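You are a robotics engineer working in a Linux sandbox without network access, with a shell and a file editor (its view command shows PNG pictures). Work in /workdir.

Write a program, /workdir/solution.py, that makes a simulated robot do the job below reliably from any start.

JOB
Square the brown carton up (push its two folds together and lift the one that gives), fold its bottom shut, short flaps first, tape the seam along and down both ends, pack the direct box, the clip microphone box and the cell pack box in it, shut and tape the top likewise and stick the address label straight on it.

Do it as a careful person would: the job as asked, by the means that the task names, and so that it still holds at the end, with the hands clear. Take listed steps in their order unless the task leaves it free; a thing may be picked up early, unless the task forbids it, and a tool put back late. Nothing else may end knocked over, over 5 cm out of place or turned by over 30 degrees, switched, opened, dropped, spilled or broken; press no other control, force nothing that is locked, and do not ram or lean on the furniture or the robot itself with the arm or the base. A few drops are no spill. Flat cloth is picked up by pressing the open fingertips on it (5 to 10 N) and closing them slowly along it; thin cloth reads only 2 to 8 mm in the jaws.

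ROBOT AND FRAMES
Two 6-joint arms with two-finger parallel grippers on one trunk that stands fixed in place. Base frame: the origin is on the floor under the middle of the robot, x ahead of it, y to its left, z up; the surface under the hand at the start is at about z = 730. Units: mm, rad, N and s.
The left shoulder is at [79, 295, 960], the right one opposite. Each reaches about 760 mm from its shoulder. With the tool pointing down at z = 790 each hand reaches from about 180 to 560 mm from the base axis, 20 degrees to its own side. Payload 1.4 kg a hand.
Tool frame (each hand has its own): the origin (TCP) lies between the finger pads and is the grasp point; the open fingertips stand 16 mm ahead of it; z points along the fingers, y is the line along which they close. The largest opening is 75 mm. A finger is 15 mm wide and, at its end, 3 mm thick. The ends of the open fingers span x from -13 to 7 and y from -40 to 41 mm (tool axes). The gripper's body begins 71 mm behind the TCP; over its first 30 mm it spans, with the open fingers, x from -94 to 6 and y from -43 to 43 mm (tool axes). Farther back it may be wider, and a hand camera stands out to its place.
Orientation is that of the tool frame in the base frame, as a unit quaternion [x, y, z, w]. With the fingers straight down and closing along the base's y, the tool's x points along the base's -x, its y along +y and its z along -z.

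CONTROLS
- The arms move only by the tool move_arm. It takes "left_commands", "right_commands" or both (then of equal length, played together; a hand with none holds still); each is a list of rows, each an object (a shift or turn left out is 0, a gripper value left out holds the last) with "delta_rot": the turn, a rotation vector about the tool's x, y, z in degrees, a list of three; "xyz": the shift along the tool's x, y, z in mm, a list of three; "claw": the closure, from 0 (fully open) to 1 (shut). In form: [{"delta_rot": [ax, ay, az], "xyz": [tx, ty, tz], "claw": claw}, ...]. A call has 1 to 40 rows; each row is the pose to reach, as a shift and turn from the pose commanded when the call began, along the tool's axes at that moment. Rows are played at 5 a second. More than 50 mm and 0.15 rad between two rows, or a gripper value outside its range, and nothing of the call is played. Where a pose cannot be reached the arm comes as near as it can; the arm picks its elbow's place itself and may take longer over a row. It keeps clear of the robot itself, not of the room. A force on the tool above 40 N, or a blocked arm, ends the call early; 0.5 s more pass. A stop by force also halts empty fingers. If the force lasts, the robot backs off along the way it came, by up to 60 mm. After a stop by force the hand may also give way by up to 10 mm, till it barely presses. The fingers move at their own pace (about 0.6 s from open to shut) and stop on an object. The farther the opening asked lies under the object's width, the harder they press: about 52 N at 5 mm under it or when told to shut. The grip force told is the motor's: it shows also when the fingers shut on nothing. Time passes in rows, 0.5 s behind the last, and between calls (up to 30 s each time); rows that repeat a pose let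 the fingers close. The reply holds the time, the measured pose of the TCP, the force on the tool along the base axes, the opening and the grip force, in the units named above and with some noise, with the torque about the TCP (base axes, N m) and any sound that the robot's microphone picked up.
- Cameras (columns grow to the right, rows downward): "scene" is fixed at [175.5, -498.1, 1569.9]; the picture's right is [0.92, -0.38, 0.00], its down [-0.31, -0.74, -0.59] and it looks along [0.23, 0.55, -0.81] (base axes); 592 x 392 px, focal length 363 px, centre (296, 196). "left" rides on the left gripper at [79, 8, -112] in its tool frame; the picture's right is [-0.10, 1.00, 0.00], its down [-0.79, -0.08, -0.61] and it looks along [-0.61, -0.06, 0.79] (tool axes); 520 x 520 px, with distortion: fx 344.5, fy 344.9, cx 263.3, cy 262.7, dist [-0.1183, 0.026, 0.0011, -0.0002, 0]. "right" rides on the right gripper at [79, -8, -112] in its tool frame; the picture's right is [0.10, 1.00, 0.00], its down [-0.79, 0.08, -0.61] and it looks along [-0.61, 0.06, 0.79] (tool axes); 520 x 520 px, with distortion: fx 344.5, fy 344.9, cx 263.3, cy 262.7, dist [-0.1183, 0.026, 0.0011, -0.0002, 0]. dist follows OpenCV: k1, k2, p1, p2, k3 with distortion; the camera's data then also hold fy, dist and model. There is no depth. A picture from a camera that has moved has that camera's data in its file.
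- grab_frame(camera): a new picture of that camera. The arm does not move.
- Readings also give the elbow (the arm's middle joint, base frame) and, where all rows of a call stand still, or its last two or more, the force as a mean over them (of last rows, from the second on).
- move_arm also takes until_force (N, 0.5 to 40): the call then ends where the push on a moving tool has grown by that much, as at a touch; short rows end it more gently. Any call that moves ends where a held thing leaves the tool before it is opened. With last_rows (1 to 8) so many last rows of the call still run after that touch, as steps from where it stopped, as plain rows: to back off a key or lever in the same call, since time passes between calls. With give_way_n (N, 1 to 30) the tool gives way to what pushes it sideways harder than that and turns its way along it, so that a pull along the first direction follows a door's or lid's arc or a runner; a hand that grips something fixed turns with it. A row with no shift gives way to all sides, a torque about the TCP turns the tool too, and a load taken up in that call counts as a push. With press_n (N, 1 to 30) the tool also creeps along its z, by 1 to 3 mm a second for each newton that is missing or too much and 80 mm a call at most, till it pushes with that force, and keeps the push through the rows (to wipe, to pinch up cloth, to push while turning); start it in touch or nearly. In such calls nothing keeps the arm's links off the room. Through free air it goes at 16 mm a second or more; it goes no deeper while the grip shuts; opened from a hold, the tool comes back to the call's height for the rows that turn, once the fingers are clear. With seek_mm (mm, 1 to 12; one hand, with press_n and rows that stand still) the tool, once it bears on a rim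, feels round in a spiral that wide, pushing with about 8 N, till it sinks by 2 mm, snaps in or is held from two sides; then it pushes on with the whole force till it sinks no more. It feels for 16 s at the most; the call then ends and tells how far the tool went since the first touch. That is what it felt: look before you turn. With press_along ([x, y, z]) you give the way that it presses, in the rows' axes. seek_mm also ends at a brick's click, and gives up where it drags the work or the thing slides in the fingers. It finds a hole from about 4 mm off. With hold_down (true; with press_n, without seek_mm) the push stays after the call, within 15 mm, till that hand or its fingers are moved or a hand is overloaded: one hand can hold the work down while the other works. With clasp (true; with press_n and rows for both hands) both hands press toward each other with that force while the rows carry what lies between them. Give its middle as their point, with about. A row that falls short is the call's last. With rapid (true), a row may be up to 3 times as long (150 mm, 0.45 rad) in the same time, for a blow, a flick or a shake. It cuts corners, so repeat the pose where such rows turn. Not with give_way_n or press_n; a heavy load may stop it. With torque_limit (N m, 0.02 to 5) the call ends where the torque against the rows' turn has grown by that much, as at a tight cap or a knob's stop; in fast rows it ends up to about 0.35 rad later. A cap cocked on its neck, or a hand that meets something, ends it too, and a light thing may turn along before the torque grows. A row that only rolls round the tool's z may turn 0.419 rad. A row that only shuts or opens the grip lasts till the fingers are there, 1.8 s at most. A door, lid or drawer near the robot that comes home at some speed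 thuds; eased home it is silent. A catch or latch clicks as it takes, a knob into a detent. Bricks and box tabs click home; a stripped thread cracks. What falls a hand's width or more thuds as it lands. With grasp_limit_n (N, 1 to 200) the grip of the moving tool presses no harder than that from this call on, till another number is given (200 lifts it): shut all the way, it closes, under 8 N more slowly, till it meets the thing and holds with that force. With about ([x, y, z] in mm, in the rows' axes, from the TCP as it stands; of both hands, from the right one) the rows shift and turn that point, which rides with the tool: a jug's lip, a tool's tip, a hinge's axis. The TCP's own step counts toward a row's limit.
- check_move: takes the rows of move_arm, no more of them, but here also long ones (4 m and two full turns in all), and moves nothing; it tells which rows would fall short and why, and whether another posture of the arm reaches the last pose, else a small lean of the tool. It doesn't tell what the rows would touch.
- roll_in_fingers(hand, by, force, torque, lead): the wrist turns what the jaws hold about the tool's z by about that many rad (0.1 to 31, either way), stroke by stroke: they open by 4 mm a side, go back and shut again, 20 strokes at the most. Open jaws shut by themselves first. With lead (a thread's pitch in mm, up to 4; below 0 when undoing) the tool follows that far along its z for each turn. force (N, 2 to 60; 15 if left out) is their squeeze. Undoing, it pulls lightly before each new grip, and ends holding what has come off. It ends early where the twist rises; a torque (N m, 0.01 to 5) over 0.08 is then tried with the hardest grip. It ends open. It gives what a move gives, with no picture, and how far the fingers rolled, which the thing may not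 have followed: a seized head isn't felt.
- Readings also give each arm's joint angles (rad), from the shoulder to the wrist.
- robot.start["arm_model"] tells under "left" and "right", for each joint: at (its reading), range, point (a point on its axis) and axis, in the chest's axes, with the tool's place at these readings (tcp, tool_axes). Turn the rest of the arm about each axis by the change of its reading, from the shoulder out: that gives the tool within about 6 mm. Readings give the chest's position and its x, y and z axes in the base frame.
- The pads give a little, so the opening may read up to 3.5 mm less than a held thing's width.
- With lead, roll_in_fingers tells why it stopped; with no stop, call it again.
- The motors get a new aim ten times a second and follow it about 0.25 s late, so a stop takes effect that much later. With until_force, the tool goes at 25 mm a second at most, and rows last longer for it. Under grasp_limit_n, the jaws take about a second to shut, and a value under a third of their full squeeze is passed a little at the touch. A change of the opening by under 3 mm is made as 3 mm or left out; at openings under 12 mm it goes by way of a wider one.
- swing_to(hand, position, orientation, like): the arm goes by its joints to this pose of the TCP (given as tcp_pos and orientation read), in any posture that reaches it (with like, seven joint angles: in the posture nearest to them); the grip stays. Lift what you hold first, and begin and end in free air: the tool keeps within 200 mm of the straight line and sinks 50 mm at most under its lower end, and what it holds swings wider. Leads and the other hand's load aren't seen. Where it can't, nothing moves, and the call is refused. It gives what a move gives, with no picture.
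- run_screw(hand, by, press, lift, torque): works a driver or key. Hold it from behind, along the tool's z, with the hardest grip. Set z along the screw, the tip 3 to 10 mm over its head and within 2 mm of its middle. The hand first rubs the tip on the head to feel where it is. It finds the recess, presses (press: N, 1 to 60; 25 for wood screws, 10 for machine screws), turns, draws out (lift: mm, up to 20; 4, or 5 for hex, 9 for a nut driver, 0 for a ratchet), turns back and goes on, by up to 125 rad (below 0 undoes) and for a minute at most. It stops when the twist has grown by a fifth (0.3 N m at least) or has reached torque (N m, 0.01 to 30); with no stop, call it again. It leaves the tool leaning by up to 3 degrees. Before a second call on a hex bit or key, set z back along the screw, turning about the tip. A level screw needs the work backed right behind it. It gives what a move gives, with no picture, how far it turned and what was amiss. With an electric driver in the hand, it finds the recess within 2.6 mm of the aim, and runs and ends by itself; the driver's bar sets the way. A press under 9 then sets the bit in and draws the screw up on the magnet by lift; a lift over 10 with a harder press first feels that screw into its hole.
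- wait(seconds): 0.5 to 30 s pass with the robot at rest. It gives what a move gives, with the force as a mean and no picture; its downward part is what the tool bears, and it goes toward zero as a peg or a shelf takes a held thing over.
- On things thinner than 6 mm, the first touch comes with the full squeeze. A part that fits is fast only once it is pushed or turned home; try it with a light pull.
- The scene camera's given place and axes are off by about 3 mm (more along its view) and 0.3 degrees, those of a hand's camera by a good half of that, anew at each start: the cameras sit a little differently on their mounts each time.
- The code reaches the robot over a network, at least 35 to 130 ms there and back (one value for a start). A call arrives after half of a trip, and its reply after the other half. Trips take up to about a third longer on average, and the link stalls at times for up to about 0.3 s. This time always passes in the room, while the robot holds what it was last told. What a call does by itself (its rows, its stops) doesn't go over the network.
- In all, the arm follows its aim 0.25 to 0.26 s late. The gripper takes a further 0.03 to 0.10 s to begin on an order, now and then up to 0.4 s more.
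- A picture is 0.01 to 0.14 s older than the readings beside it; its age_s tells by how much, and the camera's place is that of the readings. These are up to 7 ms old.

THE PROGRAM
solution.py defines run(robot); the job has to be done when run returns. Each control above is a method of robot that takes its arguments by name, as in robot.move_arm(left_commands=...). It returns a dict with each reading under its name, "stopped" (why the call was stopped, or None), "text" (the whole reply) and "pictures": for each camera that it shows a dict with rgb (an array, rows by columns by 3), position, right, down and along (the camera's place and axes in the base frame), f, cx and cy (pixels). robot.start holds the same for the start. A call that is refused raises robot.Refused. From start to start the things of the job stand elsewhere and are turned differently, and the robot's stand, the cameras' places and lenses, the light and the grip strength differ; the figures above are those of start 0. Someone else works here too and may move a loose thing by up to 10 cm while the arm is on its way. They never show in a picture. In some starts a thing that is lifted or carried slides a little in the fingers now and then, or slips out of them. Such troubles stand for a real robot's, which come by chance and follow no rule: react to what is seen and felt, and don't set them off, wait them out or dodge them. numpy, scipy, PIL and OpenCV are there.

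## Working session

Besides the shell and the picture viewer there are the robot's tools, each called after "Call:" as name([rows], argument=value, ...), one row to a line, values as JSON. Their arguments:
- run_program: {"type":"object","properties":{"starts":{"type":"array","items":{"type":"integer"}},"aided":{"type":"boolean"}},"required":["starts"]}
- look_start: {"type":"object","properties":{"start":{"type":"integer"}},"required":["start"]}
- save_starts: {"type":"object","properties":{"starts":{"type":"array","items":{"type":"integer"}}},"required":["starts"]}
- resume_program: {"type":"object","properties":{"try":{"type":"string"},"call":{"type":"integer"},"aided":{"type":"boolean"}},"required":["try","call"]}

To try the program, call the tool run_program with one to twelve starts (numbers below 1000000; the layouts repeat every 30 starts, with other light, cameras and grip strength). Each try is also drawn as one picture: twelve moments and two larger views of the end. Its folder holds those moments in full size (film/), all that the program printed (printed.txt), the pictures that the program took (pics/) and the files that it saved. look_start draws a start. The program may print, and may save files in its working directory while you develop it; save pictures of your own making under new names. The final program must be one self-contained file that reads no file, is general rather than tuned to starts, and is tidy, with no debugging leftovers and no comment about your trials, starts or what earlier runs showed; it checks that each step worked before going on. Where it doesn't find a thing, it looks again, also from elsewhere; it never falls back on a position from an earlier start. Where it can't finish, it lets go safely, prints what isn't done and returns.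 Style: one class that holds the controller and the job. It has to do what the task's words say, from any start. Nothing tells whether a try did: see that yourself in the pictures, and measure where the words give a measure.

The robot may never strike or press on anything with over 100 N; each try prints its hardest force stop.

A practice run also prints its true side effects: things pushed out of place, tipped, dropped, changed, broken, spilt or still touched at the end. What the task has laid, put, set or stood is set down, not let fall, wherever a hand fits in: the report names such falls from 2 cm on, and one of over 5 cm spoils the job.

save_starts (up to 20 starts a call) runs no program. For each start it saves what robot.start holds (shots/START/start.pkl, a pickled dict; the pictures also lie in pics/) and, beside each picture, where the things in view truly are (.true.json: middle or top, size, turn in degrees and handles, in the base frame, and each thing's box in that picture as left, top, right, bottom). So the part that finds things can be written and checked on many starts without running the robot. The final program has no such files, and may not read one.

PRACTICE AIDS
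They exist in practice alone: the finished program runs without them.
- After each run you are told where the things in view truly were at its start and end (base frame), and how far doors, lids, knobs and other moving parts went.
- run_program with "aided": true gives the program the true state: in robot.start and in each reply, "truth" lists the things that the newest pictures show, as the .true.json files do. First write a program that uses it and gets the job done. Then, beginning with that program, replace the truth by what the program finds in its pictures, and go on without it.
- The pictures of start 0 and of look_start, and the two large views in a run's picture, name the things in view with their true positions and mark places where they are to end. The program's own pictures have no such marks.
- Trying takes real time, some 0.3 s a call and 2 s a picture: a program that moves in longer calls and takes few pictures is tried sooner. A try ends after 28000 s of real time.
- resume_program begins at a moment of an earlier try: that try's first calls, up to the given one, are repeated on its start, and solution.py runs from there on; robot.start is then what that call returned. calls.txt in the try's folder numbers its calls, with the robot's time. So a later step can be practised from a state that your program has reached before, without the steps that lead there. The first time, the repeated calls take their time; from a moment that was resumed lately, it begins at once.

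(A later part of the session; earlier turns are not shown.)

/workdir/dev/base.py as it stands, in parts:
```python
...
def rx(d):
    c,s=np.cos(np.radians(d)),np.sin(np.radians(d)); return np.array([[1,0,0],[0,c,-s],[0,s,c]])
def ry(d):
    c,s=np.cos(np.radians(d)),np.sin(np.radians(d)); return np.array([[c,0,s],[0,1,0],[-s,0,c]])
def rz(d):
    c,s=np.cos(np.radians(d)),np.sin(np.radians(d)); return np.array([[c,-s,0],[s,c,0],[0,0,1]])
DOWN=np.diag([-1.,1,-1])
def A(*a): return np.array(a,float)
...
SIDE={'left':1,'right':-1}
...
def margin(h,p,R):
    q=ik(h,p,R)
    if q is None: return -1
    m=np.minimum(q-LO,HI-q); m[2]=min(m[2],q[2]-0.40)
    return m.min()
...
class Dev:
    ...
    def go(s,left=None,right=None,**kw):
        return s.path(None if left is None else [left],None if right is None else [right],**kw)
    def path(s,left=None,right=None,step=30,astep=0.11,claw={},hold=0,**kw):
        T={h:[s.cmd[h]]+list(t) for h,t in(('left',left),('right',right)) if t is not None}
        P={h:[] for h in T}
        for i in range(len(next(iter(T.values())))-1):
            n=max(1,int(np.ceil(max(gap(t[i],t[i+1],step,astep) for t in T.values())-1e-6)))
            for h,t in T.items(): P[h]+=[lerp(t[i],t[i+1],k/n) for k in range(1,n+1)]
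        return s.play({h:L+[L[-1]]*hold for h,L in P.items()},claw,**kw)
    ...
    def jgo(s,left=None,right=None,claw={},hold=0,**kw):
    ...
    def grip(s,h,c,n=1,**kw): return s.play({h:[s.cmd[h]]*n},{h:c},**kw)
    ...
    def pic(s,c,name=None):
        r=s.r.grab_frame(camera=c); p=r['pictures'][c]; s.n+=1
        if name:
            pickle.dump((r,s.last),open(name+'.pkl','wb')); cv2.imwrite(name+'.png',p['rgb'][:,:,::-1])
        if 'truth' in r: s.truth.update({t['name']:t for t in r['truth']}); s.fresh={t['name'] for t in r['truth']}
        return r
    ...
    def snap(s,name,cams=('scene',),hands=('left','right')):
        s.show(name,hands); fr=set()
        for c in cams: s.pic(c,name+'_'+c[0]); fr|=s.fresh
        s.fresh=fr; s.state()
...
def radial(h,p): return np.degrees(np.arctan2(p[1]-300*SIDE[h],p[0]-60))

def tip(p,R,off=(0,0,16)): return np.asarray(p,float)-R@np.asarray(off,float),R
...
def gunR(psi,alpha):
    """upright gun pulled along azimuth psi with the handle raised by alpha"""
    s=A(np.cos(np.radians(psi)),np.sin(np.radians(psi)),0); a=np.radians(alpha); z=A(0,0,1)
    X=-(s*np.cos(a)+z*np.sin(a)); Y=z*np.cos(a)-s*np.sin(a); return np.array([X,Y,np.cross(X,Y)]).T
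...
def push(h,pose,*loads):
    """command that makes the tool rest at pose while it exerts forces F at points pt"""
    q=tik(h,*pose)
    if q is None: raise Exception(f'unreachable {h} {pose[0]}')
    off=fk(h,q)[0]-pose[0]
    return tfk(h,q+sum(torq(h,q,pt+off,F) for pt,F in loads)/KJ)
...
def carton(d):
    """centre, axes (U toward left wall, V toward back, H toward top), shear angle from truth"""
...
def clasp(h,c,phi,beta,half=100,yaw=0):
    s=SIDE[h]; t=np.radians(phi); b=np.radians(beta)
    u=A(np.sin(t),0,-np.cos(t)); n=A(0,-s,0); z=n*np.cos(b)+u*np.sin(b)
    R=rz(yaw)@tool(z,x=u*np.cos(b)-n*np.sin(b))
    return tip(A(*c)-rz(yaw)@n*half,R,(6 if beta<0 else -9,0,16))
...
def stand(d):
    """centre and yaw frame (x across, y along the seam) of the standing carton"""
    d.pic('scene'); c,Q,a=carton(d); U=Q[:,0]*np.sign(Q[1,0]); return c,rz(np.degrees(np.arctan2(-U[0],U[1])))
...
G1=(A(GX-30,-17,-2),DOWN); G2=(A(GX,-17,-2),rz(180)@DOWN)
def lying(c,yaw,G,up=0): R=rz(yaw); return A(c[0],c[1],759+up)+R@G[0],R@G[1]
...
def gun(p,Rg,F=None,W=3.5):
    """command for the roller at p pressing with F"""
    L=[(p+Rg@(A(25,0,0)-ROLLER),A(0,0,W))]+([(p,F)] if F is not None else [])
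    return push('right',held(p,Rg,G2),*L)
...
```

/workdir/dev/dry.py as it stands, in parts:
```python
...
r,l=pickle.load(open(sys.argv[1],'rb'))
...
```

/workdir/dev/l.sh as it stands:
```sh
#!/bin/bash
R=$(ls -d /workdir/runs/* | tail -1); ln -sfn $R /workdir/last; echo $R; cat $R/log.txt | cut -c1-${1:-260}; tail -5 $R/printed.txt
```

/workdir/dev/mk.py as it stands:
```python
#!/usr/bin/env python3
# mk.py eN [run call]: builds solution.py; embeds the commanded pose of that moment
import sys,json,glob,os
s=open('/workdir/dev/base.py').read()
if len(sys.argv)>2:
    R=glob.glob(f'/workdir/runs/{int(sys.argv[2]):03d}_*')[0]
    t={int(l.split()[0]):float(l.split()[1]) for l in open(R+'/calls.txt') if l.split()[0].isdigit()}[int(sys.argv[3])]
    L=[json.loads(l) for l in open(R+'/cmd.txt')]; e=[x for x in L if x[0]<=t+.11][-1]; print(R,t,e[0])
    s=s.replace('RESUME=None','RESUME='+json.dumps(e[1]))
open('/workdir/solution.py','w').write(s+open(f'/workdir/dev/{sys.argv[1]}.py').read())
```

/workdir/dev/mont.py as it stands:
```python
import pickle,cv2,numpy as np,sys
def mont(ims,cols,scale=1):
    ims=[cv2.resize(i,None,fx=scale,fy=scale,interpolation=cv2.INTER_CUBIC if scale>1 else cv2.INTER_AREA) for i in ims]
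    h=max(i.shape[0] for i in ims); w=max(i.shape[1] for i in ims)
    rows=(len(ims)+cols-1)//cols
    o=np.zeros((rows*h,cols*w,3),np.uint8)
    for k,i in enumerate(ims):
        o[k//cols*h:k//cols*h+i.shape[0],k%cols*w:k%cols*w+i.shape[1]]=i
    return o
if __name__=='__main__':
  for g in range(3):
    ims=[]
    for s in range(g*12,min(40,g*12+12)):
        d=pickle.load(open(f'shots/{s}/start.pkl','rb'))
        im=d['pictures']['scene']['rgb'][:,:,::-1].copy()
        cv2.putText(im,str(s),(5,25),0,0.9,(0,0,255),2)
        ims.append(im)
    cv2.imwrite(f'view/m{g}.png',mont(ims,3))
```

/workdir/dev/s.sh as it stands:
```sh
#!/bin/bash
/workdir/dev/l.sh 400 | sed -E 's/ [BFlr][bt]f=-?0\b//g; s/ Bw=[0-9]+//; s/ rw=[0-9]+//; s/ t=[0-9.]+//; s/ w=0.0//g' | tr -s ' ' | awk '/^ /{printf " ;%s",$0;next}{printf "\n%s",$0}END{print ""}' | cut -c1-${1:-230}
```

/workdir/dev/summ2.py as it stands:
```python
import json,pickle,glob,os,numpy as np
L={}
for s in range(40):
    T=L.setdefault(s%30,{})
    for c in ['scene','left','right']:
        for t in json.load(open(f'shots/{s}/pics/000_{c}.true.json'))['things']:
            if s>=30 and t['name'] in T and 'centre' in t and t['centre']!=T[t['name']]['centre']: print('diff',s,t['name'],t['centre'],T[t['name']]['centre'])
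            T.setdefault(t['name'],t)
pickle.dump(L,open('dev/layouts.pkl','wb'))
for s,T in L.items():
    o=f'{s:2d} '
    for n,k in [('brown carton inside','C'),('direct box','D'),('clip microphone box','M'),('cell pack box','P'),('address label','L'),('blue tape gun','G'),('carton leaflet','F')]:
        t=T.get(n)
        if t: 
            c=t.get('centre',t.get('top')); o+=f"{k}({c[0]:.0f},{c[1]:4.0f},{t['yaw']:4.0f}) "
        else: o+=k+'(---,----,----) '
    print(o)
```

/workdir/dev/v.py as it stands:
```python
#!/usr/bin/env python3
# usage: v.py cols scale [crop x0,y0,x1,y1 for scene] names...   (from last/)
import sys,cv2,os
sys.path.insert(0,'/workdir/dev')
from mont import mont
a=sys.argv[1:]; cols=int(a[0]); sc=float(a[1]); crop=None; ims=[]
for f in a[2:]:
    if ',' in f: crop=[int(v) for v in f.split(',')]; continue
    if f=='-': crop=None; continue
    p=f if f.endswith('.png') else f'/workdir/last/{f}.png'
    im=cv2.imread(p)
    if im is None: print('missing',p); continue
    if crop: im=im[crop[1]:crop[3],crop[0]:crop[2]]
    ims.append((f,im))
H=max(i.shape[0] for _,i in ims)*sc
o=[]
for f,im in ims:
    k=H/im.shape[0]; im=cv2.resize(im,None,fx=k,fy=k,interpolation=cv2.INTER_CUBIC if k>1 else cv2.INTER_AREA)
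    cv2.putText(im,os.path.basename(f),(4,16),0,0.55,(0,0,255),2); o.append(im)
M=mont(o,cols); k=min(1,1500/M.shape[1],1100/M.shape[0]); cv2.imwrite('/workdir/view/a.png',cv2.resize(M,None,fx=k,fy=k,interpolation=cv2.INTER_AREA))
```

```bash
cd /workdir
cat > dev/e29.py <<'EOF'
def flip(d,c,h0,w0,name,F=11,x1=440,y1=-110):
    """quarter turn away from the robot; h0 = height of the clasp point, w0 = its distance to the far edge"""
    def S(p,phi,F,out=0,yaw=0):
        o={}
        for h in SIDE:
            ph=phi if h=='right' else 45; n=rz(yaw)@A(0,-SIDE[h],0)
            P=clasp(h,p,ph,32,104+out-.35*F,yaw); o[h]=push(h,P,(p-n*104,n*F))
        return o
    cl={h:1-55/75 for h in SIDE}
    d.jgo(**S(c+A(0,0,110),45,0,45),claw=cl); d.go(**S(c,45,0,25)); d.go(**S(c,45,0,2),step=8); d.go(**S(c,45,F),step=6,hold=1); d.snap(name+'a')
    L=[]
    for a in np.linspace(0,90,13):
        t=np.radians(a); p=c+(A(x1,y1,0)-c)*a/90; p[2]=730+h0*np.cos(t)+w0*np.sin(t)+7
        L.append(S(p,45-a,F))
    for k in(0,4,8):
        d.path(**{h:[l[h] for l in L[k:k+5]] for h in SIDE},step=12,hold=1); d.snap(f'{name}{k}')
    p[2]=730+w0; d.go(**S(p,-45,F),step=5,hold=1); d.go(**S(p,-45,0,0),step=6); d.go(**S(p,-45,0,30),step=10); d.snap(name+'b',hands=())
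    d.go(**S(p+A(0,0,60),0,0,45))
def run(robot):
    d=Dev(robot)
    d.jgo(right=gun(A(440,20,960),gunR(90,45))); d.jgo(right=gun(A(440,-330,950),gunR(90,60)))
    y2=radial('right',A(410,-480,0))+88; c2=A(410,-480,0)-rz(y2)@G1[0]
    W=lambda P,cc,y:push('right',P,(A(cc[0],cc[1],759)+rz(y)@A(25,0,0),A(0,0,3.5)))
    d.jgo(right=W(lying(c2,y2,G2,120),c2,y2)); d.go(right=W(lying(c2,y2,G2,10),c2,y2),step=15); d.go(right=lying(c2,y2,G2,-3),step=5,hold=1); d.grip('right',.1,3); d.go(right=lying(c2,y2,G2,120)); d.jgo(right=(A(300,-400,980),DOWN)); d.snap('o',hands=()); print(c2,y2,d.truth['blue tape gun']['centre'],d.truth['blue tape gun']['yaw'])
    c=carton(d)[0]; flip(d,c,121,74,'f')
    d.pic('scene'); c=carton(d)[0]; flip(d,c,74,55,'g')
EOF
python3 dev/mk.py e29 54 267; python3 dev/dry.py runs/052_start16/k45_s.pkl
```

```text
/workdir/runs/054_start16 385.5 385.4
o n=8 t=373.2
    Bbf=90 Fbf=90 Ftf=1 lbf=90 ltf=0 lw=89 rbf=90 rw=89 C[ 436 -108  851.] U[-0.01  1    0  ] H[-0.01  0   -1  ]
[ 430.31 -408.86    2.  ] 60.78388844269252 [438.0, 81.0, 989.0] -88.0

[(287, "c=carton(d)[0]; flip(d,c,121,74,'f')"), (272, 'd.jgo(**S(c+A(0,0,110),45,0,45),claw=cl); d.go(**S(c,45,0,25)); d.go(**S(c,45,0,2),step=8); d.go(**S(c,45,F),s')]
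DRY FAIL Exception('unreachable right [ 435.75 -275.08  961.7 ] [-0.34  0.05  2.16  0.63  0.37 -2.2 ]')
```

```bash
cd /workdir/dev; cat > k9.py <<'EOF'
from caps import *
for c in(A(440,-110,851),A(440,-110,785),A(480,-110,875),A(480,-40,851),A(480,-160,851)):
  for h in SIDE:
    for b in(25,35,45):
      print(c,h[0],b,np.array([margin(h,*clasp(h,c,ph,b,104)) for ph in(-75,-60,-45,-30,0,15,30,45,60)]))
EOF
python3 k9.py
```

```text
[ 440. -110.  851.] l 25 [-1.    0.12  0.27  0.36  0.54  0.63  0.72  0.6   0.28]
[ 440. -110.  851.] l 35 [-1.   -1.    0.07  0.49  0.7   0.81  0.84  0.69  0.37]
[ 440. -110.  851.] l 45 [-1.   -1.   -1.    0.25  0.86  1.    0.9   0.72  0.48]
[ 440. -110.  851.] r 25 [-1.   -1.   -0.53 -0.2   0.11  0.05  0.01  0.    0.06]
[ 440. -110.  851.] r 35 [-1.   -1.   -0.62 -0.16  0.29  0.27  0.26  0.27  0.31]
[ 440. -110.  851.] r 45 [-1.   -1.   -1.   -0.17  0.42  0.41  0.41  0.42  0.32]
[ 440. -110.  785.] l 25 [-1.    0.19  0.27  0.36  0.54  0.63  0.68  0.37  0.07]
[ 440. -110.  785.] l 35 [-1.   -1.    0.23  0.49  0.7   0.81  0.82  0.5   0.13]
[ 440. -110.  785.] l 45 [-1.   -1.   -1.    0.44  0.86  1.    0.86  0.64  0.23]
[ 440. -110.  785.] r 25 [-1.   -1.   -0.42 -0.05  0.11  0.05  0.01  0.    0.06]
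[ 440. -110.  785.] r 35 [-1.   -1.   -0.5  -0.    0.29  0.27  0.26  0.27  0.31]
[ 440. -110.  785.] r 45 [-1.   -1.   -1.    0.01  0.42  0.41  0.41  0.42  0.23]
[ 480. -110.  875.] l 25 [-1.   -1.    0.19  0.35  0.52  0.61  0.69  0.76  0.49]
[ 480. -110.  875.] l 35 [-1.   -1.   -1.    0.21  0.68  0.78  0.89  0.86  0.57]
[ 480. -110.  875.] l 45 [-1.   -1.   -1.   -1.    0.84  0.97  1.    0.89  0.66]
[ 480. -110.  875.] r 25 [-1.   -1.   -1.   -0.53  0.14  0.1   0.07  0.07  0.13]
[ 480. -110.  875.] r 35 [-1.   -1.   -1.   -1.    0.31  0.29  0.29  0.3   0.34]
[ 480. -110.  875.] r 45 [-1.   -1.   -1.   -1.    0.43  0.42  0.42  0.43  0.44]
[480. -40. 851.] l 25 [-1.   -1.   -1.    0.34  0.44  0.5   0.55  0.6   0.42]
[480. -40. 851.] l 35 [-1.   -1.   -1.    0.1   0.62  0.69  0.76  0.73  0.45]
[480. -40. 851.] l 45 [-1.   -1.   -1.   -1.    0.8   0.88  0.86  0.73  0.51]
[480. -40. 851.] r 25 [-1.   -1.   -1.   -0.09  0.4   0.41  0.41  0.41  0.42]
[480. -40. 851.] r 35 [-1.   -1.   -1.   -0.18  0.58  0.6   0.6   0.58  0.54]
[480. -40. 851.] r 45 [-1.   -1.   -1.   -1.    0.66  0.67  0.66  0.64  0.49]
[ 480. -160.  851.] l 25 [-1.   -1.    0.28  0.38  0.58  0.69  0.78  0.72  0.44]
[ 480. -160.  851.] l 35 [-1.   -1.   -1.    0.14  0.73  0.85  0.97  0.87  0.53]
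[ 480. -160.  851.] l 45 [-1.   -1.   -1.   -1.    0.87  1.03  1.07  0.96  0.64]
[ 480. -160.  851.] r 25 [-1.   -1.   -1.   -1.   -0.08 -0.18 -0.28 -0.36 -0.39]
[ 480. -160.  851.] r 35 [-1.   -1.   -1.   -1.    0.12  0.07  0.03  0.03  0.08]
[ 480. -160.  851.] r 45 [-1.   -1.   -1.   -1.    0.26  0.24  0.22  0.23  0.28]
```

```bash
cd /workdir/dev; cat > k9.py <<'EOF'
from caps import *
PH=np.arange(-100,101,5)
for x in(410,450,500):
 for y in(-130,-60):
  o=f'{x} {y}'
  for yaw in(0,-20):
    for b in(20,35):
      ok=[min(margin('right',*clasp('right',A(x,y,z),ph,b,104,yaw)) for z in(790,875))>.1 for ph in PH]
      o+=f' | yaw{yaw} b{b}: '+(f'{PH[ok].min()}..{PH[ok].max()}'+('' if np.all(np.diff(PH[ok])==5) else '*') if any(ok) else '-')
  print(o)
EOF
python3 k9.py; cd ..; python3 dev/summ2.py | cut -c1-200
```

```text
410 -130 | yaw0 b20: - | yaw0 b35: -15..65* | yaw-20 b20: -50..45 | yaw-20 b35: -45..40
410 -60 | yaw0 b20: -25..65 | yaw0 b35: -25..55 | yaw-20 b20: -70..25 | yaw-20 b35: -60..35
450 -130 | yaw0 b20: - | yaw0 b35: -10..70 | yaw-20 b20: -45..45 | yaw-20 b35: -40..45
450 -60 | yaw0 b20: -20..70 | yaw0 b35: -20..60 | yaw-20 b20: -70..35 | yaw-20 b35: -55..45
500 -130 | yaw0 b20: - | yaw0 b35: -5..75 | yaw-20 b20: -45..55 | yaw-20 b35: -35..55
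500 -60 | yaw0 b20: -10..75 | yaw0 b35: -10..70 | yaw-20 b20: -70..45 | yaw-20 b35: -45..50
diff 36 address label [604.0, 238.0, 805.0] [605.0, 238.0, 805.0]
diff 36 brown carton front top flap [506.0, 30.0, 732.0] [506.0, 29.0, 732.0]
diff 36 blue tape gun [441.0, -444.0, 759.0] [440.0, -444.0, 759.0]
diff 36 address label [604.0, 238.0, 805.0] [605.0, 238.0, 805.0]
diff 36 brown carton front top flap [506.0, 30.0, 732.0] [506.0, 29.0, 732.0]
diff 36 blue tape gun [441.0, -444.0, 759.0] [440.0, -444.0, 759.0]
diff 36 address label [604.0, 238.0, 805.0] [605.0, 238.0, 805.0]
diff 36 brown carton front top flap [506.0, 30.0, 732.0] [506.0, 29.0, 732.0]
diff 36 blue tape gun [441.0, -444.0, 759.0] [440.0, -444.0, 759.0]
 0 C(375,-103, -88) D(346, 303, -24) M(342, 172, -60) P(452,  90,  -5) L(499, 265, -63) G(---,----,----) F(---,----,----) 
 1 C(422,-151,   0) D(501,  58, -10) M(306, 127,-127) P(489, 185,-161) L(644, 152,-113) G(462,-462,  31) F(765,-215, -89) 
 2 C(414,-232,  63) D(496, 145,-172) M(360, 142,  49) P(607,-166, 123) L(635,  45,-108) G(485,-507,  11) F(783,-374, -95) 
 3 C(493,-136, -90) D(518, 104, -93) M(439, 157,-106) P(594,  23,-115) L(721,  54, -90) G(562,-522,  10) F(---,----,----) 
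 4 C(346,-190, -61) D(538,  72, 164) M(357, 216, 148) P(626,-163,  32) L(643, 101,-101) G(513,-507,   8) F(795,-261, -91) 
 5 C(412,-170, -96) D(407, 251,-124) M(346,  73, -77) P(552, 100, 179) L(651,  95, -86) G(---,----,----) F(775,-253, -93) 
 6 C(401, -49, -53) D(404, 174, -96) M(318, 242, -81) P(501, 210,-101) L(605, 238, -76) G(440,-444,  10) F(---,----,----) 
 7 C(342,-168, -87) D(480, 199,-158) M(392,  61, 113) P(582,-133,  24) L(646,  71,-106) G(517,-458,   5) F(---,----,----) 
 8 C(443,-136, -90) D(565,  63,-118) M(341, 125, -95) P(547, 190,   5) L(671,  54, -90) G(512,-522,  10) F(---,----,----) 
 9 C(433, -74, -93) D(541, 152,  86) M(397, 203, -22) P(650, -13, 153) L(699, 186,-102) G(486,-404,   9) F(---,----,----) 
10 C(413,-284, -19) D(379, -25,  11) M(342, 203, -67) P(592, -77, -14) L(647,  62,-100) G(---,----,----) F(---,----,----) 
11 C(361, -87,-107) D(397, 335,-143) M(402, 199,-168) P(548,  88, -44) L(661, 177, -79) G(---,----,----) F(---,----,----) 
12 C(286,-177, -83) D(403, 186, 135) M(284,  18,  63) P(593, -21,  50) L(514, 127,-106) G(403,-539,  -4) F(737,-307, -92) 
13 C(455,-220, -96) D(438, -60,-179) M(414,  84,  46) P(601,  45,  -2) L(721, -46, -90) G(---,----,----) F(---,----,----) 
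14 C(350, -98, -36) D(387, 261,  39) M(261, 229, -52) P(443, 138, -87) L(562, 114, -75) G(408,-405,   0) F(---,----,----) 
15 C(473,-162, -77) D(584,  73,-145) M(397, 187,  59) P(550, 212,-114) L(696, 101, -87) G(---,----,----) F(---,----,----) 
16 C(393, -86, -90) D(439, 210, 133) M(405,  83,  -1) P(526,  56,-176) L(621, 104, -90) G(462,-472,  10) F(---,----,----) 
17 C(392,-284,  -6) D(473,  82,  82) M(375,  55,  99) P(451, -54,  -3) L(571,  57, -86) G(494,-592,  29) F(---,----,----) 
18 C(392,-220, -76) D(402,  -9, 173) M(413, 102, 113) P(528,  62, 106) L(671,  33,-111) G(---,----,----) F(---,----,----) 
19 C(427,-179, -74) D(503,  94, 171) M(401,  42,  97) P(650,  32,-141) L(745,  45, -94) G(---,----,----) F(---,----,----) 
20 C(447,-112, -89) D(400, 166, 100) M(364,  53,  -9) P(493,  96, -14) L(608, 120, -73) G(484,-485,  34) F(---,----,----) 
21 C(462,-232, -65) D(486,  46, 158) M(503, 144, 165) P(702,  64,   6) L(666, -70, -93) G(---,----,----) F(---,----,----) 
22 C(517,-229,-106) D(651,  64,  40) M(478,   1,  48) P(713, -89, -90) L(770,  62,-115) G(---,----,----) F(---,----,----) 
23 C(272,-251, -61) D(405,  66,-151) M(378, -36,-171) P(556, -94,   5) L(539,  66,-123) G(---,----,----) F(---,----,----) 
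24 C(444,-314,-106) D(474,  73,-100) M(369,-133,-138) P(483, -44,-140) L(683, -33,-101) G(---,----,----) F(---,----,----) 
25 C(393,-186, -90) D(419, 144,-176) M(376,   4,  80) P(495,  60, -84) L(621,   4, -90) G(---,----,----) F(---,----,----) 
26 C(499, -74,-150) D(537, 230, 113) M(434, 133,  83) P(343,  98, 126) L(621, 104, -90) G(462,-472,  10) F(---,----,----) 
27 C(404,-106,-104) D(542,  82,  -2) M(369, 103,-163) P(496, 206,-123) L(673, 110, -94) G(---,----,----) F(---,----,----) 
28 C(393, -36, -90) D(417, 293, 174) M(318, 138,  94) P(456, 139,  41) L(621, 154, -90) G(462,-422,  10) F(---,----,----) 
29 C(486,-177,-114) D(431,  33, 121) M(359, 146,  18) P(484, 197,-159) L(715,  49, -62) G(---,----,----) F(---,----,----) 
```

```bash
cd /workdir; python3 - <<'EOF'
s=open('dev/e29.py').read()
a=s.index("def flip"); b=s.index("def run")
s='''def flip(d,c,h0,w0,name,F=11,x1=440,y1=-80):
    """quarter turn away from the robot; h0 = height of the clasp point, w0 = its distance to the far edge"""
    def S(p,phi,F,out=0,yaw=0):
        o={}
        for h in SIDE:
            ph=phi if h=='right' else -20+(58-phi)*.8; n=rz(yaw)@A(0,-SIDE[h],0)
            P=clasp(h,p,ph,35,104+out-.35*F,yaw); o[h]=push(h,P,(p-n*104,n*F))
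        return o
    cl={h:1-55/75 for h in SIDE}
    d.jgo(**S(c+A(0,0,110),25,0,25),claw=cl); d.go(**S(c,58,0,20)); d.go(**S(c,58,0,2),step=8); d.go(**S(c,58,F),step=6,hold=1); d.snap(name+'a')
    L=[]
    for a in np.linspace(0,90,13):
        t=np.radians(a); p=c+(A(x1,y1,0)-c)*a/90; p[2]=730+h0*np.cos(t)+w0*np.sin(t)+7
        L.append(S(p,58-a,F,0,-12*a/90))
    for k in(0,4,8):
        d.path(**{h:[l[h] for l in L[k:k+5]] for h in SIDE},step=12,hold=1); d.snap(f'{name}{k}')
    p[2]=730+w0; d.go(**S(p,-32,F,0,-12),step=5,hold=1); d.go(**S(p,-32,0,0,-12),step=6); d.go(**S(p,-32,0,25,-12),step=10); d.snap(name+'b',hands=())
    d.go(**S(p+A(0,0,40),20,0,30,-12))
    d.go(**S(p,20,0,2,-12)); d.go(**S(p,20,F,0,-12),step=6); d.go(**S(p+A(0,0,4),20,F,0,0),step=10,hold=1); d.go(**S(p,20,0,0,0),step=6); d.go(**S(p,20,0,25,0)); d.snap(name+'c',hands=())
'''+s[b:]
open('dev/e29.py','w').write(s)
EOF
python3 dev/mk.py e29 54 267; python3 dev/dry.py runs/052_start16/k45_s.pkl
```

```text
/workdir/runs/054_start16 385.5 385.4
dry ok
```

Call:
resume_program(try="054_start16", call=267, aided=true)

```text
start 16: the program ran to its end; ended at 465 s after 54 calls; force stops 0; side effects: post back bottom is still touched; post gun is still touched; picture: runs/055_start16/film.png
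truly, at the start (base frame, mm): brown carton middle [438.0, -86.0, 732.0], turned -90.0 degrees; direct box middle [439.0, 210.0, 748.0], turned 133.0 degrees; brown carton inside top [393.0, -86.0, 803.0], turned -90.0 degrees; clip microphone box middle [405.0, 83.0, 746.0], turned -1.0 degrees; cell pack box middle [526.0, 56.0, 745.0], turned -176.0 degrees; address label middle [621.0, 104.0, 805.0], turned -90.0 degrees; brown carton front bottom flap middle [352.0, -86.0, 732.0], turned to 0.0 degrees (shut 90.0, open 0.0); brown carton left bottom flap middle [356.0, -56.0, 738.0], turned to 0.0 degrees (shut 90.0, open 0.0); brown carton back bottom flap middle [352.0, -226.0, 741.0], turned to 0.0 degrees (shut 90.0, open 0.0); brown carton left wall middle [438.0, -56.0, 738.0], turned to 2.0 degrees (shut 90.0, open 0.0); brown carton back wall middle [438.0, -226.0, 741.0], turned to 178.0 degrees (shut 90.0, open 0.0); brown carton left top flap middle [520.0, -56.0, 738.0], turned to 0.0 degrees (shut 90.0, open 0.0); brown carton front top flap middle [524.0, -86.0, 732.0], turned to 0.0 degrees (shut 90.0, open 0.0); brown carton back top flap middle [524.0, -226.0, 741.0], turned to 0.0 degrees (shut 90.0, open 0.0); blue tape gun middle [462.0, -472.0, 759.0], turned 10.0 degrees; label feeder middle [659.0, 104.0, 767.0], turned -90.0 degrees
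truly, at the end (base frame, mm): brown carton middle [231.0, -82.0, 730.0], turned -91.0 degrees; direct box middle [476.0, 301.0, 748.0], turned 141.0 degrees; clip microphone box middle [429.0, 279.0, 746.0], turned -39.0 degrees; cell pack box middle [551.0, 170.0, 745.0], turned 134.0 degrees; address label middle [621.0, 104.0, 805.0], turned -90.0 degrees; brown carton left top flap middle [307.0, 15.0, 812.0], turned to 1.2 degrees (shut 90.0, open 0.0); brown carton right top flap middle [302.0, -187.0, 811.0], turned to 1.3 degrees (shut 90.0, open 0.0); brown carton front top flap middle [317.0, -85.0, 741.0], turned to 1.0 degrees (shut 90.0, open 0.0); brown carton back top flap middle [299.0, -87.0, 883.0], turned to -0.6 degrees (shut 90.0, open 0.0); brown carton left wall middle [225.0, 18.0, 801.0], turned to 88.7 degrees (shut 90.0, open 0.0); brown carton right wall middle [220.0, -186.0, 801.0], turned to 88.7 degrees (shut 90.0, open 0.0); label feeder middle [659.0, 104.0, 767.0], turned -90.0 degrees; blue tape gun middle [416.0, -469.0, 759.0], turned 55.0 degrees; brown carton back wall middle [213.0, -85.0, 872.0], turned to 91.3 degrees (shut 90.0, open 0.0); brown carton back bottom flap middle [168.0, -84.0, 830.0], turned to 90.3 degrees (shut 90.0, open 0.0); carton leaflet middle [807.0, -196.0, 863.0], turned -90.0 degrees
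truly, parts that move: brown carton front bottom flap turns from 90 (shut) to 0 (open) degrees: 0 at the start, 0 to 90.2 on the way, 90.1 at the end; brown carton left bottom flap turns from 90 (shut) to 0 (open) degrees: 0 at the start, 0 to 90 on the way, 89.9 at the end; brown carton back bottom flap turns from 90 (shut) to 0 (open) degrees: 0 at the start, 0 to 90.3 on the way, 90.3 at the end; brown carton left wall turns from 90 (shut) to 0 (open) degrees: 2 at the start, 2 to 88.8 on the way, 88.7 at the end; brown carton back wall turns from 90 (shut) to 0 (open) degrees: 178 at the start, 91.2 to 178 on the way, 91.3 at the end; brown carton left top flap turns from 90 (shut) to 0 (open) degrees: 0 at the start, 0 to 11.3 on the way, 1.2 at the end; brown carton front top flap turns from 90 (shut) to 0 (open) degrees: 0 at the start, -0.5 to 1 on the way, 1 at the end; brown carton back top flap turns from 90 (shut) to 0 (open) degrees: 0 at the start, -0.6 to 0 on the way, -0.6 at the end
```

```bash
cd /workdir; dev/l.sh >/dev/null; dev/s.sh 260 | sed -E 's/ [BFlr][bt]f=-?[0-9]+//g; s/ lw=[0-9]+//'; tail -1 last/calls.txt
```

```text
/workdir/runs/055_start16
o n=8 ; C[432 -96 851.] U[0.05 1 0 ] H[-0.01 0 -1 ]
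[ 430.31 -408.86 2. ] 60.78388844269252 [429.0, -411.0, 759.0] 60.0
fa n=13 | l p=[433 22 855] e=[ -2 17 -11] er=5.8 F=[ 2 11 -0] w=55.4 | r p=[ 428 -212 854] e=[ 11 -16 -5] er=6.4 F=[ 1 -11 -0] w=54.9 ; C[424 -94 852.] U[-0.02 1 0.01] H[-0.01 0.01 -1 ]
f0 n=15 | l p=[443 26 881] e=[ 3 18 -14] er=6.4 F=[ 3 11 -0] w=55.4 | r p=[ 425 -207 881] e=[ 6 -17 -10] er=6.3 F=[ -2 -11 -1] w=54.7 ; C[430 -88 851.] U[0.05 1 0.01] H[-0.01 0.01 -1 ]
f4 n=17 | l p=[451 30 865] e=[ 8 17 -12] er=6.2 F=[ 0 10 -2] w=55.4 | r p=[ 422 -202 864] e=[ -0 -17 -12] er=6.5 F=[-4 -9 -0] w=54.9 ; C[433 -84 851.] U[0.12 0.99 0 ] H[-0 0.01 -1 ]
f8 n=19 | l p=[462 35 813] e=[15 17 -9] er=6.7 F=[2 8 1] w=55.4 | r p=[ 417 -195 814] e=[ -8 -14 -10] er=6.0 F=[-3 -8 -0] w=54.9 ; C[431 -76 851.] U[0.2 0.98 0 ] H[-0 0 -1.]
fb n=23 ; C[432 -76 851.] U[0.2 0.98 0 ] H[-0 0 -1.]
fc n=30 ; C[425 -78 851.] U[-0.02 1 0 ] H[-0.01 0 -1 ]
ga n=36 | l p=[427 39 855] e=[ -2 17 -11] er=5.7 F=[ 4 10 -1] w=55.4 | r p=[ 422 -194 854] e=[ 11 -16 -4] er=6.1 F=[ -1 -10 2] w=54.7 ; C[426 -76 851.] U[-0.02 1 0.01] H[-0.01 0.01 -1 ]
g0 n=38 | l p=[438 38 832] e=[ 2 18 -13] er=6.2 F=[ 2 9 -0] w=55.4 | r p=[ 420 -195 830] e=[ 6 -17 -11] er=6.6 F=[-1 -8 -1] w=54.9 ; C[453 -79 857.] U[0.05 1 0.01] H[-0.08 0.01 -1 ]
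g4 n=40 | l p=[450 35 826] e=[ 9 17 -11] er=6.4 F=[2 9 0] w=55.4 | r p=[ 419 -196 824] e=[ -1 -17 -13] er=6.5 F=[-3 -9 0] w=54.9 ; C[459 -82 861.] U[0.12 0.99 0.01] H[-0.15 0.03 -0.99]
g8 n=42 | l p=[463 35 797] e=[16 16 -6] er=7.0 F=[3 8 1] w=55.4 | r p=[ 415 -193 798] e=[-10 -13 -7] er=5.5 F=[-4 -6 2] w=54.9 ; C[461 -83 853.] U[0.25 0.97 0.02] H[-0 0.02 -1 ]
gb n=46 ; C[462 -83 851.] U[0.24 0.97 0 ] H[-0 0 -1.]
gc n=53 ; C[222 -84 801.] U[0.03 1 0 ] H[ 0.99 -0.03 0.12]
321 464.9 s grab_frame
```

```bash
cd /workdir; cat dev/e16.py dev/e17.py; for r in 037 038 039; do echo == $r; cat runs/${r}_start16/log.txt | sed -E 's/ [BFlr][bt]f=-?[0-9]+//g; s/ t=[0-9.]+//' | cut -c1-200 | grep -v '^  *[BFlr]w' | head -14; done
```

```text
def cl(h,c,phi,beta,half,F=0,W=0):
    P=clasp(h,c,phi,beta,half); pt=P[0]+P[1]@A(-9,0,16)
    return push(h,P,(pt,A(0,-SIDE[h]*F,W)))
def run(robot):
    d=Dev(robot)
    d.rel('right',A(0,-40,0)); c0=A(438,-89,804); phi0={'left':50,'right':65}; b=32; F=10
    d.jgo(**{h:cl(h,c0+A(0,0,60),phi0[h],b,150) for h in SIDE},claw={'left':.27,'right':.27})
    d.go(**{h:cl(h,c0,phi0[h],b,125) for h in SIDE})
    d.go(**{h:cl(h,c0,phi0[h],b,104) for h in SIDE},step=6,hold=1)
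    d.go(**{h:cl(h,c0,phi0[h],b,102,F) for h in SIDE},step=4,hold=1); d.snap('a',('scene','left','right'))
    for i,(zl,zr) in enumerate(((5,0),(10,0),(15,0),(15,15),(25,25),(25,25),(35,35))):
        d.go(left=cl('left',c0+A(0,0,zl),50,b,102,F),right=cl('right',c0+A(0,0,zr),65,b,102,F),step=2,hold=4); d.snap(f'b{i}',('scene','left') if i in(2,6) else ('scene',))
def cl(h,c,phi,beta,half,F=0,W=0):
    P=clasp(h,c,phi,beta,half); pt=P[0]+P[1]@A(-9,0,16)
    return push(h,P,(pt,A(0,-SIDE[h]*F,W)))
def run(robot):
    d=Dev(robot)
    d.rel('right',A(0,-40,0)); c0=A(438,-89,814); phi0={'left':50,'right':65}; b=32; F=10
    d.jgo(**{h:cl(h,c0+A(0,0,60),phi0[h],b,150) for h in SIDE},claw={'left':.27,'right':.27})
    d.go(**{h:cl(h,c0,phi0[h],b,125) for h in SIDE})
    d.go(**{h:cl(h,c0,phi0[h],b,104) for h in SIDE},step=6,hold=1)
    d.go(**{h:cl(h,c0,phi0[h],b,102,F) for h in SIDE},step=4,hold=4); d.snap('a')
    for i,(zl,zr) in enumerate(((-5,-5),(-10,-10),(-15,-15),(-20,-20))):
        d.go(left=cl('left',c0+A(0,0,zl),50,b,102,F),right=cl('right',c0+A(0,0,zr),65,b,102,F),step=2,hold=4); d.snap(f'b{i}')
    d.go(**{h:cl(h,c0,phi0[h],b,135) for h in SIDE},step=10)
    d.go(**{h:cl(h,c0+A(0,0,100),phi0[h],b,150) for h in SIDE})
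    d.jgo(left=HOME['left'],right=tip(A(340,-200,930),DOWN),claw={'right':1})
    d.pic('scene'); c,Q,_=carton(d); hinge=c+A(-51,0,72)
    def P(a,r=50): return tip(hinge+A(-r*np.cos(np.radians(a))-2*np.sin(np.radians(a)),0,-r*np.sin(np.radians(a))+2*np.cos(np.radians(a))),rz(0)@ry(-25)@DOWN,(6,0,16))
    d.go(right=P(-30))
    for top in(30,60,90):
        d.path(right=[P(a) for a in np.linspace(-5,top,8)],step=10,hold=4); d.snap(f'f{top}',hands=['right'])
        d.path(right=[P(a) for a in np.linspace(top,-20,8)],step=10,hold=4); d.snap(f'g{top}',hands=['right'])
== 037
== 038
a n=5 | l p=[436  29 807] e=[  8  15 -10] er=5.1 F=[-0  8  0] w=55.2 | r p=[ 435 -207  805] e=[ 10 -13  -4] er=5.1 F=[-0 -8 -1] w=54.3
b0 n=9 | l p=[437  29 811] e=[  9  15 -10] er=5.0 F=[ 0  8 -1] w=55.2 | r p=[ 435 -207  805] e=[ 10 -13  -4] er=5.1 F=[ 0 -8 -1] w=54.3
b1 n=11 | l p=[437  29 816] e=[  9  15 -11] er=4.9 F=[ 1  7 -1] w=55.2 | r p=[ 435 -207  805] e=[ 10 -13  -4] er=5.1 F=[ 0 -8 -1] w=54.3
b2 n=13 | l p=[437  29 821] e=[ 10  15 -11] er=4.8 F=[-1  8 -1] w=55.2 | r p=[ 435 -207  805] e=[ 10 -13  -4] er=5.3 F=[ 0 -9 -1] w=54.3
b3 n=16 | l p=[437  29 821] e=[ 10  15 -11] er=4.8 F=[-1  8 -1] w=55.2 | r p=[ 436 -206  820] e=[ 11 -12  -4] er=5.3 F=[ 0 -8 -2] w=54.3
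b4 n=18 | l p=[437  28 832] e=[ 10  13 -10] er=4.6 F=[ 1  7 -2] w=55.2 | r p=[ 436 -206  831] e=[ 11 -12  -3] er=5.3 F=[ 0 -6 -1] w=54.3
b5 n=20 | l p=[437  28 832] e=[ 10  13 -10] er=4.6 F=[ 1  7 -1] w=55.2 | r p=[ 436 -206  831] e=[ 11 -12  -3] er=5.3 F=[ 0 -7 -1] w=54.3
b6 n=22 | l p=[435  26 844] e=[ 8 12 -8] er=4.2 F=[ 1  7 -2] w=55.2 | r p=[ 435 -205  842] e=[ 10 -12  -3] er=5.0 F=[ 1 -6 -1] w=54.5
== 039
a n=5 | l p=[436  29 817] e=[  8  15 -10] er=5.2 F=[-0  8 -1] w=55.2 | r p=[ 435 -207  815] e=[ 10 -13  -4] er=5.3 F=[ 1 -9  1] w=54.3
b0 n=7 | l p=[437  29 812] e=[  9  15 -10] er=5.2 F=[-1  9  2] w=55.2 | r p=[ 437 -207  814] e=[ 12 -13  -0] er=5.2 F=[-0 -8  3] w=54.5
b1 n=9 | l p=[437  29 807] e=[  9  15 -10] er=5.3 F=[-1  9  2] w=55.2 | r p=[ 439 -206  813] e=[ 14 -13   3] er=5.6 F=[-0 -7  4] w=54.5
b2 n=11 | l p=[436  30 801] e=[  8  16 -11] er=5.3 F=[-1  9  1] w=55.2 | r p=[ 439 -206  811] e=[ 14 -12   7] er=6.0 F=[-1 -9  5] w=54.5
b3 n=13 | l p=[437  30 797] e=[  9  16 -10] er=5.6 F=[-0  8  1] w=55.2 | r p=[ 440 -206  807] e=[ 15 -12   8] er=6.2 F=[-0 -8  6] w=54.3
f30 n=20 | r p=[339 -88 872] e=[-1  0  3] er=0.3 F=[-2 -0  7] w=0.0
g30 n=22 | r p=[339 -86 911] e=[ 1  2 -1] er=0.3 F=[-0  0 -1] w=0.0
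f60 n=24 | r p=[354 -88 853] e=[-4 -0  2] er=1.1 F=[-4 -1  6] w=0.0
g60 n=26 | r p=[339 -86 912] e=[ 1  2 -0] er=0.4 F=[-0  0 -1] w=0.0
f90 n=28 | r p=[380 -89 844] e=[-3 -1  1] er=0.8 F=[-3 -1  4] w=0.0
g90 n=30 | r p=[338 -86 911] e=[-0  1 -1] er=0.4 F=[-0 -0 -1] w=0.0
```

```bash
cd /workdir; cd dev; cat >> base.py <<'EOF'
def strad(h,c,pitch,lean,half=104,yaw=0,w=75):
    s=SIDE[h]; R=rz(yaw)@ry(-pitch)@rx(-s*lean)@DOWN
    return tip(c+rz(yaw)@A(0,s*half,0),R,(-1.5,s*w/2,16))
EOF
cat > k9.py <<'EOF'
from caps import *
PH=np.arange(-60,111,5)
for x in(400,450,500):
 for y in(-130,-60):
  for z in(800,890):
   o=f'{x} {y} {z}'
   for h in SIDE:
    for b in(30,42,55):
      ok=[margin(h,*strad(h,A(x,y,z),ph,b))>.1 for ph in PH]
      o+=f' | {h[0]}{b}: '+(f'{PH[ok].min()}..{PH[ok].max()}'+('' if np.all(np.diff(PH[ok])==5) else '*') if any(ok) else '-')
   print(o)
EOF
python3 k9.py
```

```text
400 -130 800 | l30: -20..75 | l42: -35..70 | l55: -50..65 | r30: -25..65 | r42: -25..65 | r55: -20..70
400 -130 890 | l30: -15..85 | l42: -25..80 | l55: -45..80 | r30: -10..70 | r42: -10..75 | r55: -10..80
400 -60 800 | l30: -25..70 | l42: -35..65 | l55: -45..60 | r30: -25..65 | r42: -30..60 | r55: -30..65
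400 -60 890 | l30: -20..80 | l42: -25..80 | l55: -40..75 | r30: -15..70 | r42: -20..75 | r55: -20..75
450 -130 800 | l30: -10..80 | l42: -15..75 | l55: -30..70 | r30: -15..65 | r42: -15..70 | r55: -10..75
450 -130 890 | l30: 0..85 | l42: -10..85 | l55: -25..85 | r30: -5..80 | r42: -5..80 | r55: 0..85
450 -60 800 | l30: -15..70 | l42: -20..70 | l55: -30..65 | r30: -15..65 | r42: -20..65 | r55: -20..70
450 -60 890 | l30: -10..85 | l42: -15..80 | l55: -25..80 | r30: -10..80 | r42: -10..80 | r55: -15..80
500 -130 800 | l30: 5..80 | l42: -5..80 | l55: -10..75 | r30: -5..70 | r42: -5..75 | r55: -5..75
500 -130 890 | l30: 10..90 | l42: 5..90 | l55: -5..90 | r30: 0..80 | r42: 0..85 | r55: 5..85
500 -60 800 | l30: 0..75 | l42: -10..75 | l55: -15..75 | r30: -10..70 | r42: -10..70 | r55: -10..75
500 -60 890 | l30: 5..85 | l42: 0..85 | l55: -10..85 | r30: 0..80 | r42: 0..80 | r55: -5..85
```

```bash
cd /workdir; sed -n 1,12p runs/055_start16/calls.txt | head -0; grep -n "^27[3-7] " runs/055_start16/calls.txt; cat > dev/e30.py <<'EOF'
def run(robot):
    d=Dev(robot); c,Y=stand(d); yaw=np.degrees(np.arctan2(Y[1,0],Y[0,0])); F=10
    def S(p,pit,F,out=0,yaw=0):
        o={}
        for h in SIDE:
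            n=rz(yaw)@A(0,-SIDE[h],0); o[h]=push(h,strad(h,p,pit,48,104+out-.35*F,yaw),(p-n*104,n*F+A(0,0,.05*F)))
        return o
    p0=c+Y@A(-38,0,0); p1=A(455,-100,0)
    d.jgo(**S(p0+A(-10,0,90),60,0,60,yaw),claw={'left':0,'right':0}); d.go(**S(p0+A(-6,0,0),72,0,55,yaw)); d.go(**S(p0,72,0,3,yaw),step=10); d.snap('s',('scene','left','right')); d.go(**S(p0,72,F,0,yaw),step=6,hold=1); d.snap('a')
    L=[]
    for a in np.linspace(0,90,13):
        t=np.radians(a); p=p0+(p1-p0)*a/90; p[2]=730+121*np.cos(t)+112*np.sin(t)+10
        L.append(S(p,72-a*.89,F,0,yaw*(1-a/90)))
    for k in(0,4,8):
        d.path(**{h:[l[h] for l in L[k:k+5]] for h in SIDE},step=12,hold=1); d.snap(f'f{k}')
        if abs(carton(d)[1][2,2])>.97: return
    p[2]=730+112; d.go(**S(p,-8,F),step=5,hold=1); d.snap('g'); d.go(**S(p,-8,0,0),step=6); d.go(**S(p+A(0,0,10),0,0,25),step=10); d.go(**S(p+A(0,0,70),10,0,40)); d.snap('b',hands=())
EOF
python3 dev/mk.py e30 55 275; python3 dev/dry.py runs/055_start16/o_s.pkl
```

```text
273:273 401.2 s move_arm
274:274 402.7 s move_arm
275:275 406.7 s move_arm
276:276 406.7 s grab_frame
277:277 410.5 s move_arm
/workdir/runs/055_start16 406.7 406.7

[(274, "d.jgo(**S(p0+A(-10,0,90),60,0,60,yaw),claw={'left':0,'right':0}); d.go(**S(p0+A(-6,0,0),72,0,55,yaw)); d.go(**"), (99, 'return s.path(None if left is None else [left],None if right is None else [right],**kw)')]
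DRY FAIL Exception('unreachable right [ 346.12 -220.06  861.47] [-0.23  0.22  3.06 -1.41  0.56 -0.08]')
```

```bash
cd /workdir; sed -i 's/S(p0+A(-10,0,90),60,0,60,yaw)/S(p0+A(-6,0,100),72,0,18,yaw)/; s/S(p0+A(-6,0,0),72,0,55,yaw)/S(p0+A(-4,0,0),72,0,15,yaw)/' dev/e30.py; python3 dev/mk.py e30 55 275; python3 dev/dry.py runs/055_start16/o_s.pkl
```

```text
/workdir/runs/055_start16 406.7 406.7

[(274, "d.jgo(**S(p0+A(-6,0,100),72,0,18,yaw),claw={'left':0,'right':0}); d.go(**S(p0+A(-4,0,0),72,0,15,yaw)); d.go(**"), (99, 'return s.path(None if left is None else [left],None if right is None else [right],**kw)')]
DRY FAIL Exception('unreachable right [ 346.77 -198.18  886.47] [-0.1  -0.03  3.06 -1.22  0.68 -0.01]')
```

```bash
cd /workdir; sed -i 's/,72,/,62,/g; s/72-a\*.89/62-a*.8/; s/pit,48,/pit,45,/; s/A(-38,0,0)/A(-44,0,0)/; s/112\*np.sin(t)+10/118*np.sin(t)+10*min(1,(95-a)\/25)/; s/730+112/730+118/; s/p,-8,/p,-10,/g' dev/e30.py; python3 dev/mk.py e30 55 275; python3 dev/dry.py runs/055_start16/o_s.pkl
```

```text
/workdir/runs/055_start16 406.7 406.7
dry ok
```

Call:
resume_program(try="055_start16", call=275, aided=true)

```text
start 16: the program ran to its end; ended at 427 s after 21 calls; force stops 0; side effects: none; picture: runs/056_start16/film.png
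truly, at the start (base frame, mm): brown carton middle [438.0, -86.0, 732.0], turned -90.0 degrees; direct box middle [439.0, 210.0, 748.0], turned 133.0 degrees; brown carton inside top [393.0, -86.0, 803.0], turned -90.0 degrees; clip microphone box middle [405.0, 83.0, 746.0], turned -1.0 degrees; cell pack box middle [526.0, 56.0, 745.0], turned -176.0 degrees; address label middle [621.0, 104.0, 805.0], turned -90.0 degrees; brown carton front bottom flap middle [352.0, -86.0, 732.0], turned to 0.0 degrees (shut 90.0, open 0.0); brown carton left bottom flap middle [356.0, -56.0, 738.0], turned to 0.0 degrees (shut 90.0, open 0.0); brown carton back bottom flap middle [352.0, -226.0, 741.0], turned to 0.0 degrees (shut 90.0, open 0.0); brown carton left wall middle [438.0, -56.0, 738.0], turned to 2.0 degrees (shut 90.0, open 0.0); brown carton back wall middle [438.0, -226.0, 741.0], turned to 178.0 degrees (shut 90.0, open 0.0); brown carton left top flap middle [520.0, -56.0, 738.0], turned to 0.0 degrees (shut 90.0, open 0.0); brown carton front top flap middle [524.0, -86.0, 732.0], turned to 0.0 degrees (shut 90.0, open 0.0); brown carton back top flap middle [524.0, -226.0, 741.0], turned to 0.0 degrees (shut 90.0, open 0.0); blue tape gun middle [462.0, -472.0, 759.0], turned 10.0 degrees; label feeder middle [659.0, 104.0, 767.0], turned -90.0 degrees
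truly, at the end (base frame, mm): brown carton middle [456.0, -99.0, 875.0], turned -89.0 degrees; direct box middle [476.0, 301.0, 748.0], turned 141.0 degrees; clip microphone box middle [429.0, 279.0, 746.0], turned -39.0 degrees; cell pack box middle [551.0, 170.0, 745.0], turned 134.0 degrees; address label middle [621.0, 104.0, 805.0], turned -90.0 degrees; brown carton right wall middle [457.0, -202.0, 804.0], turned to 88.8 degrees (shut 90.0, open 0.0); brown carton left wall middle [455.0, 2.0, 803.0], turned to 88.8 degrees (shut 90.0, open 0.0); brown carton front top flap middle [369.0, -100.0, 875.0], turned to 0.3 degrees (shut 90.0, open 0.0); brown carton right top flap middle [375.0, -203.0, 804.0], turned to 0.0 degrees (shut 90.0, open 0.0); brown carton left top flap middle [372.0, 1.0, 803.0], turned to 0.0 degrees (shut 90.0, open 0.0); brown carton left bottom flap middle [502.0, -33.0, 804.0], turned to 90.0 degrees (shut 90.0, open 0.0); brown carton front bottom flap middle [506.0, -98.0, 840.0], turned to 90.2 degrees (shut 90.0, open 0.0); blue tape gun middle [429.0, -411.0, 759.0], turned 60.0 degrees; brown carton back wall middle [456.0, -101.0, 732.0], turned to 91.2 degrees (shut 90.0, open 0.0); brown carton back top flap middle [370.0, -102.0, 733.0], turned to 1.4 degrees (shut 90.0, open 0.0); label feeder middle [659.0, 104.0, 767.0], turned -90.0 degrees
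truly, parts that move: brown carton front bottom flap turns from 90 (shut) to 0 (open) degrees: 0 at the start, 0 to 90.2 on the way, 90.2 at the end; brown carton left bottom flap turns from 90 (shut) to 0 (open) degrees: 0 at the start, 0 to 90 on the way, 90 at the end; brown carton back bottom flap turns from 90 (shut) to 0 (open) degrees: 0 at the start, 0 to 90.3 on the way, 90.3 at the end; brown carton left wall turns from 90 (shut) to 0 (open) degrees: 2 at the start, 2 to 88.8 on the way, 88.8 at the end; brown carton back wall turns from 90 (shut) to 0 (open) degrees: 178 at the start, 91.2 to 178 on the way, 91.2 at the end; brown carton left top flap turns from 90 (shut) to 0 (open) degrees: 0 at the start, 0 to 0 on the way, 0 at the end; brown carton front top flap turns from 90 (shut) to 0 (open) degrees: 0 at the start, 0 to 1 on the way, 0.3 at the end; brown carton back top flap turns from 90 (shut) to 0 (open) degrees: 0 at the start, 0 to 2 on the way, 1.4 at the end
```

```bash
cd /workdir; dev/l.sh >/dev/null; dev/s.sh 260 | sed -E 's/ [BFlr][bt]f=-?[0-9]+//g; s/ lw=[0-9]+//'; tail -1 last/calls.txt; python3 dev/v.py 3 .8 s_l s_r 150,60,450,360 a_s f0_s f8_s b_s
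```

```text
/workdir/runs/056_start16
s n=4 | l p=[360 -0 869] e=[ 1 -0 2] er=0.3 F=[-0 0 1] w=75.0 | r p=[ 348 -182 868] e=[-1 1 0] er=0.3 F=[-2 -0 1] w=74.9 ; C[432 -96 851.] U[ 0.05 1 -0 ] H[ 0 -0 -1.]
a n=8 | l p=[359 -7 872] e=[ 12 20 -15] er=7.6 F=[-0 11 2] w=75.0 | r p=[ 349 -175 870] e=[ 12 -15 -7] er=6.9 F=[-3 -9 2] w=75.0 ; C[435 -95 851.] U[ 0.05 1 -0 ] H[ 0 -0 -1.]
f0 n=10 | l p=[390 -11 936] e=[ 8 19 -18] er=7.1 F=[-2 12 -1] w=75.0 | r p=[ 383 -179 933] e=[ 9 -16 -13] er=7.2 F=[-2 -7 -1] w=75.0 ; C[451 -97 883.] U[0.03 1 0 ] H[-0.43 0.02 -0.9 ]
f4 n=12 | l p=[425 -13 940] e=[ 3 18 -18] er=6.7 F=[-2 10 -1] w=75.0 | r p=[ 420 -181 939] e=[ 5 -16 -16] er=7.4 F=[-2 -8 -1] w=75.0 ; C[461 -98 866.] U[ 0.01 1 -0.01] H[-0.76 0.01 -0.65]
f8 n=14 | l p=[463 -16 889] e=[ 2 17 -14] er=5.5 F=[-3 9 0] w=75.0 | r p=[ 460 -184 890] e=[ -1 -17 -14] er=7.1 F=[-3 -9 -1] w=75.0 ; C[ 458 -101 807.] U[-0.01 1 -0.01] H[-1 -0.01 -0.04]
g n=16 | l p=[463 -16 889] e=[ 2 16 -13] er=5.5 F=[2 8 1] w=75.0 | r p=[ 459 -184 889] e=[ -1 -17 -12] er=7.1 F=[-0 -8 1] w=75.0 ; C[ 458 -101 806.] U[-0.01 1 -0.01] H[-1 -0.01 -0.03]
b n=20 ; C[ 456 -100 804.] U[-0.01 1 -0 ] H[-1 -0.01 -0 ]
296 427.2 s grab_frame
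```

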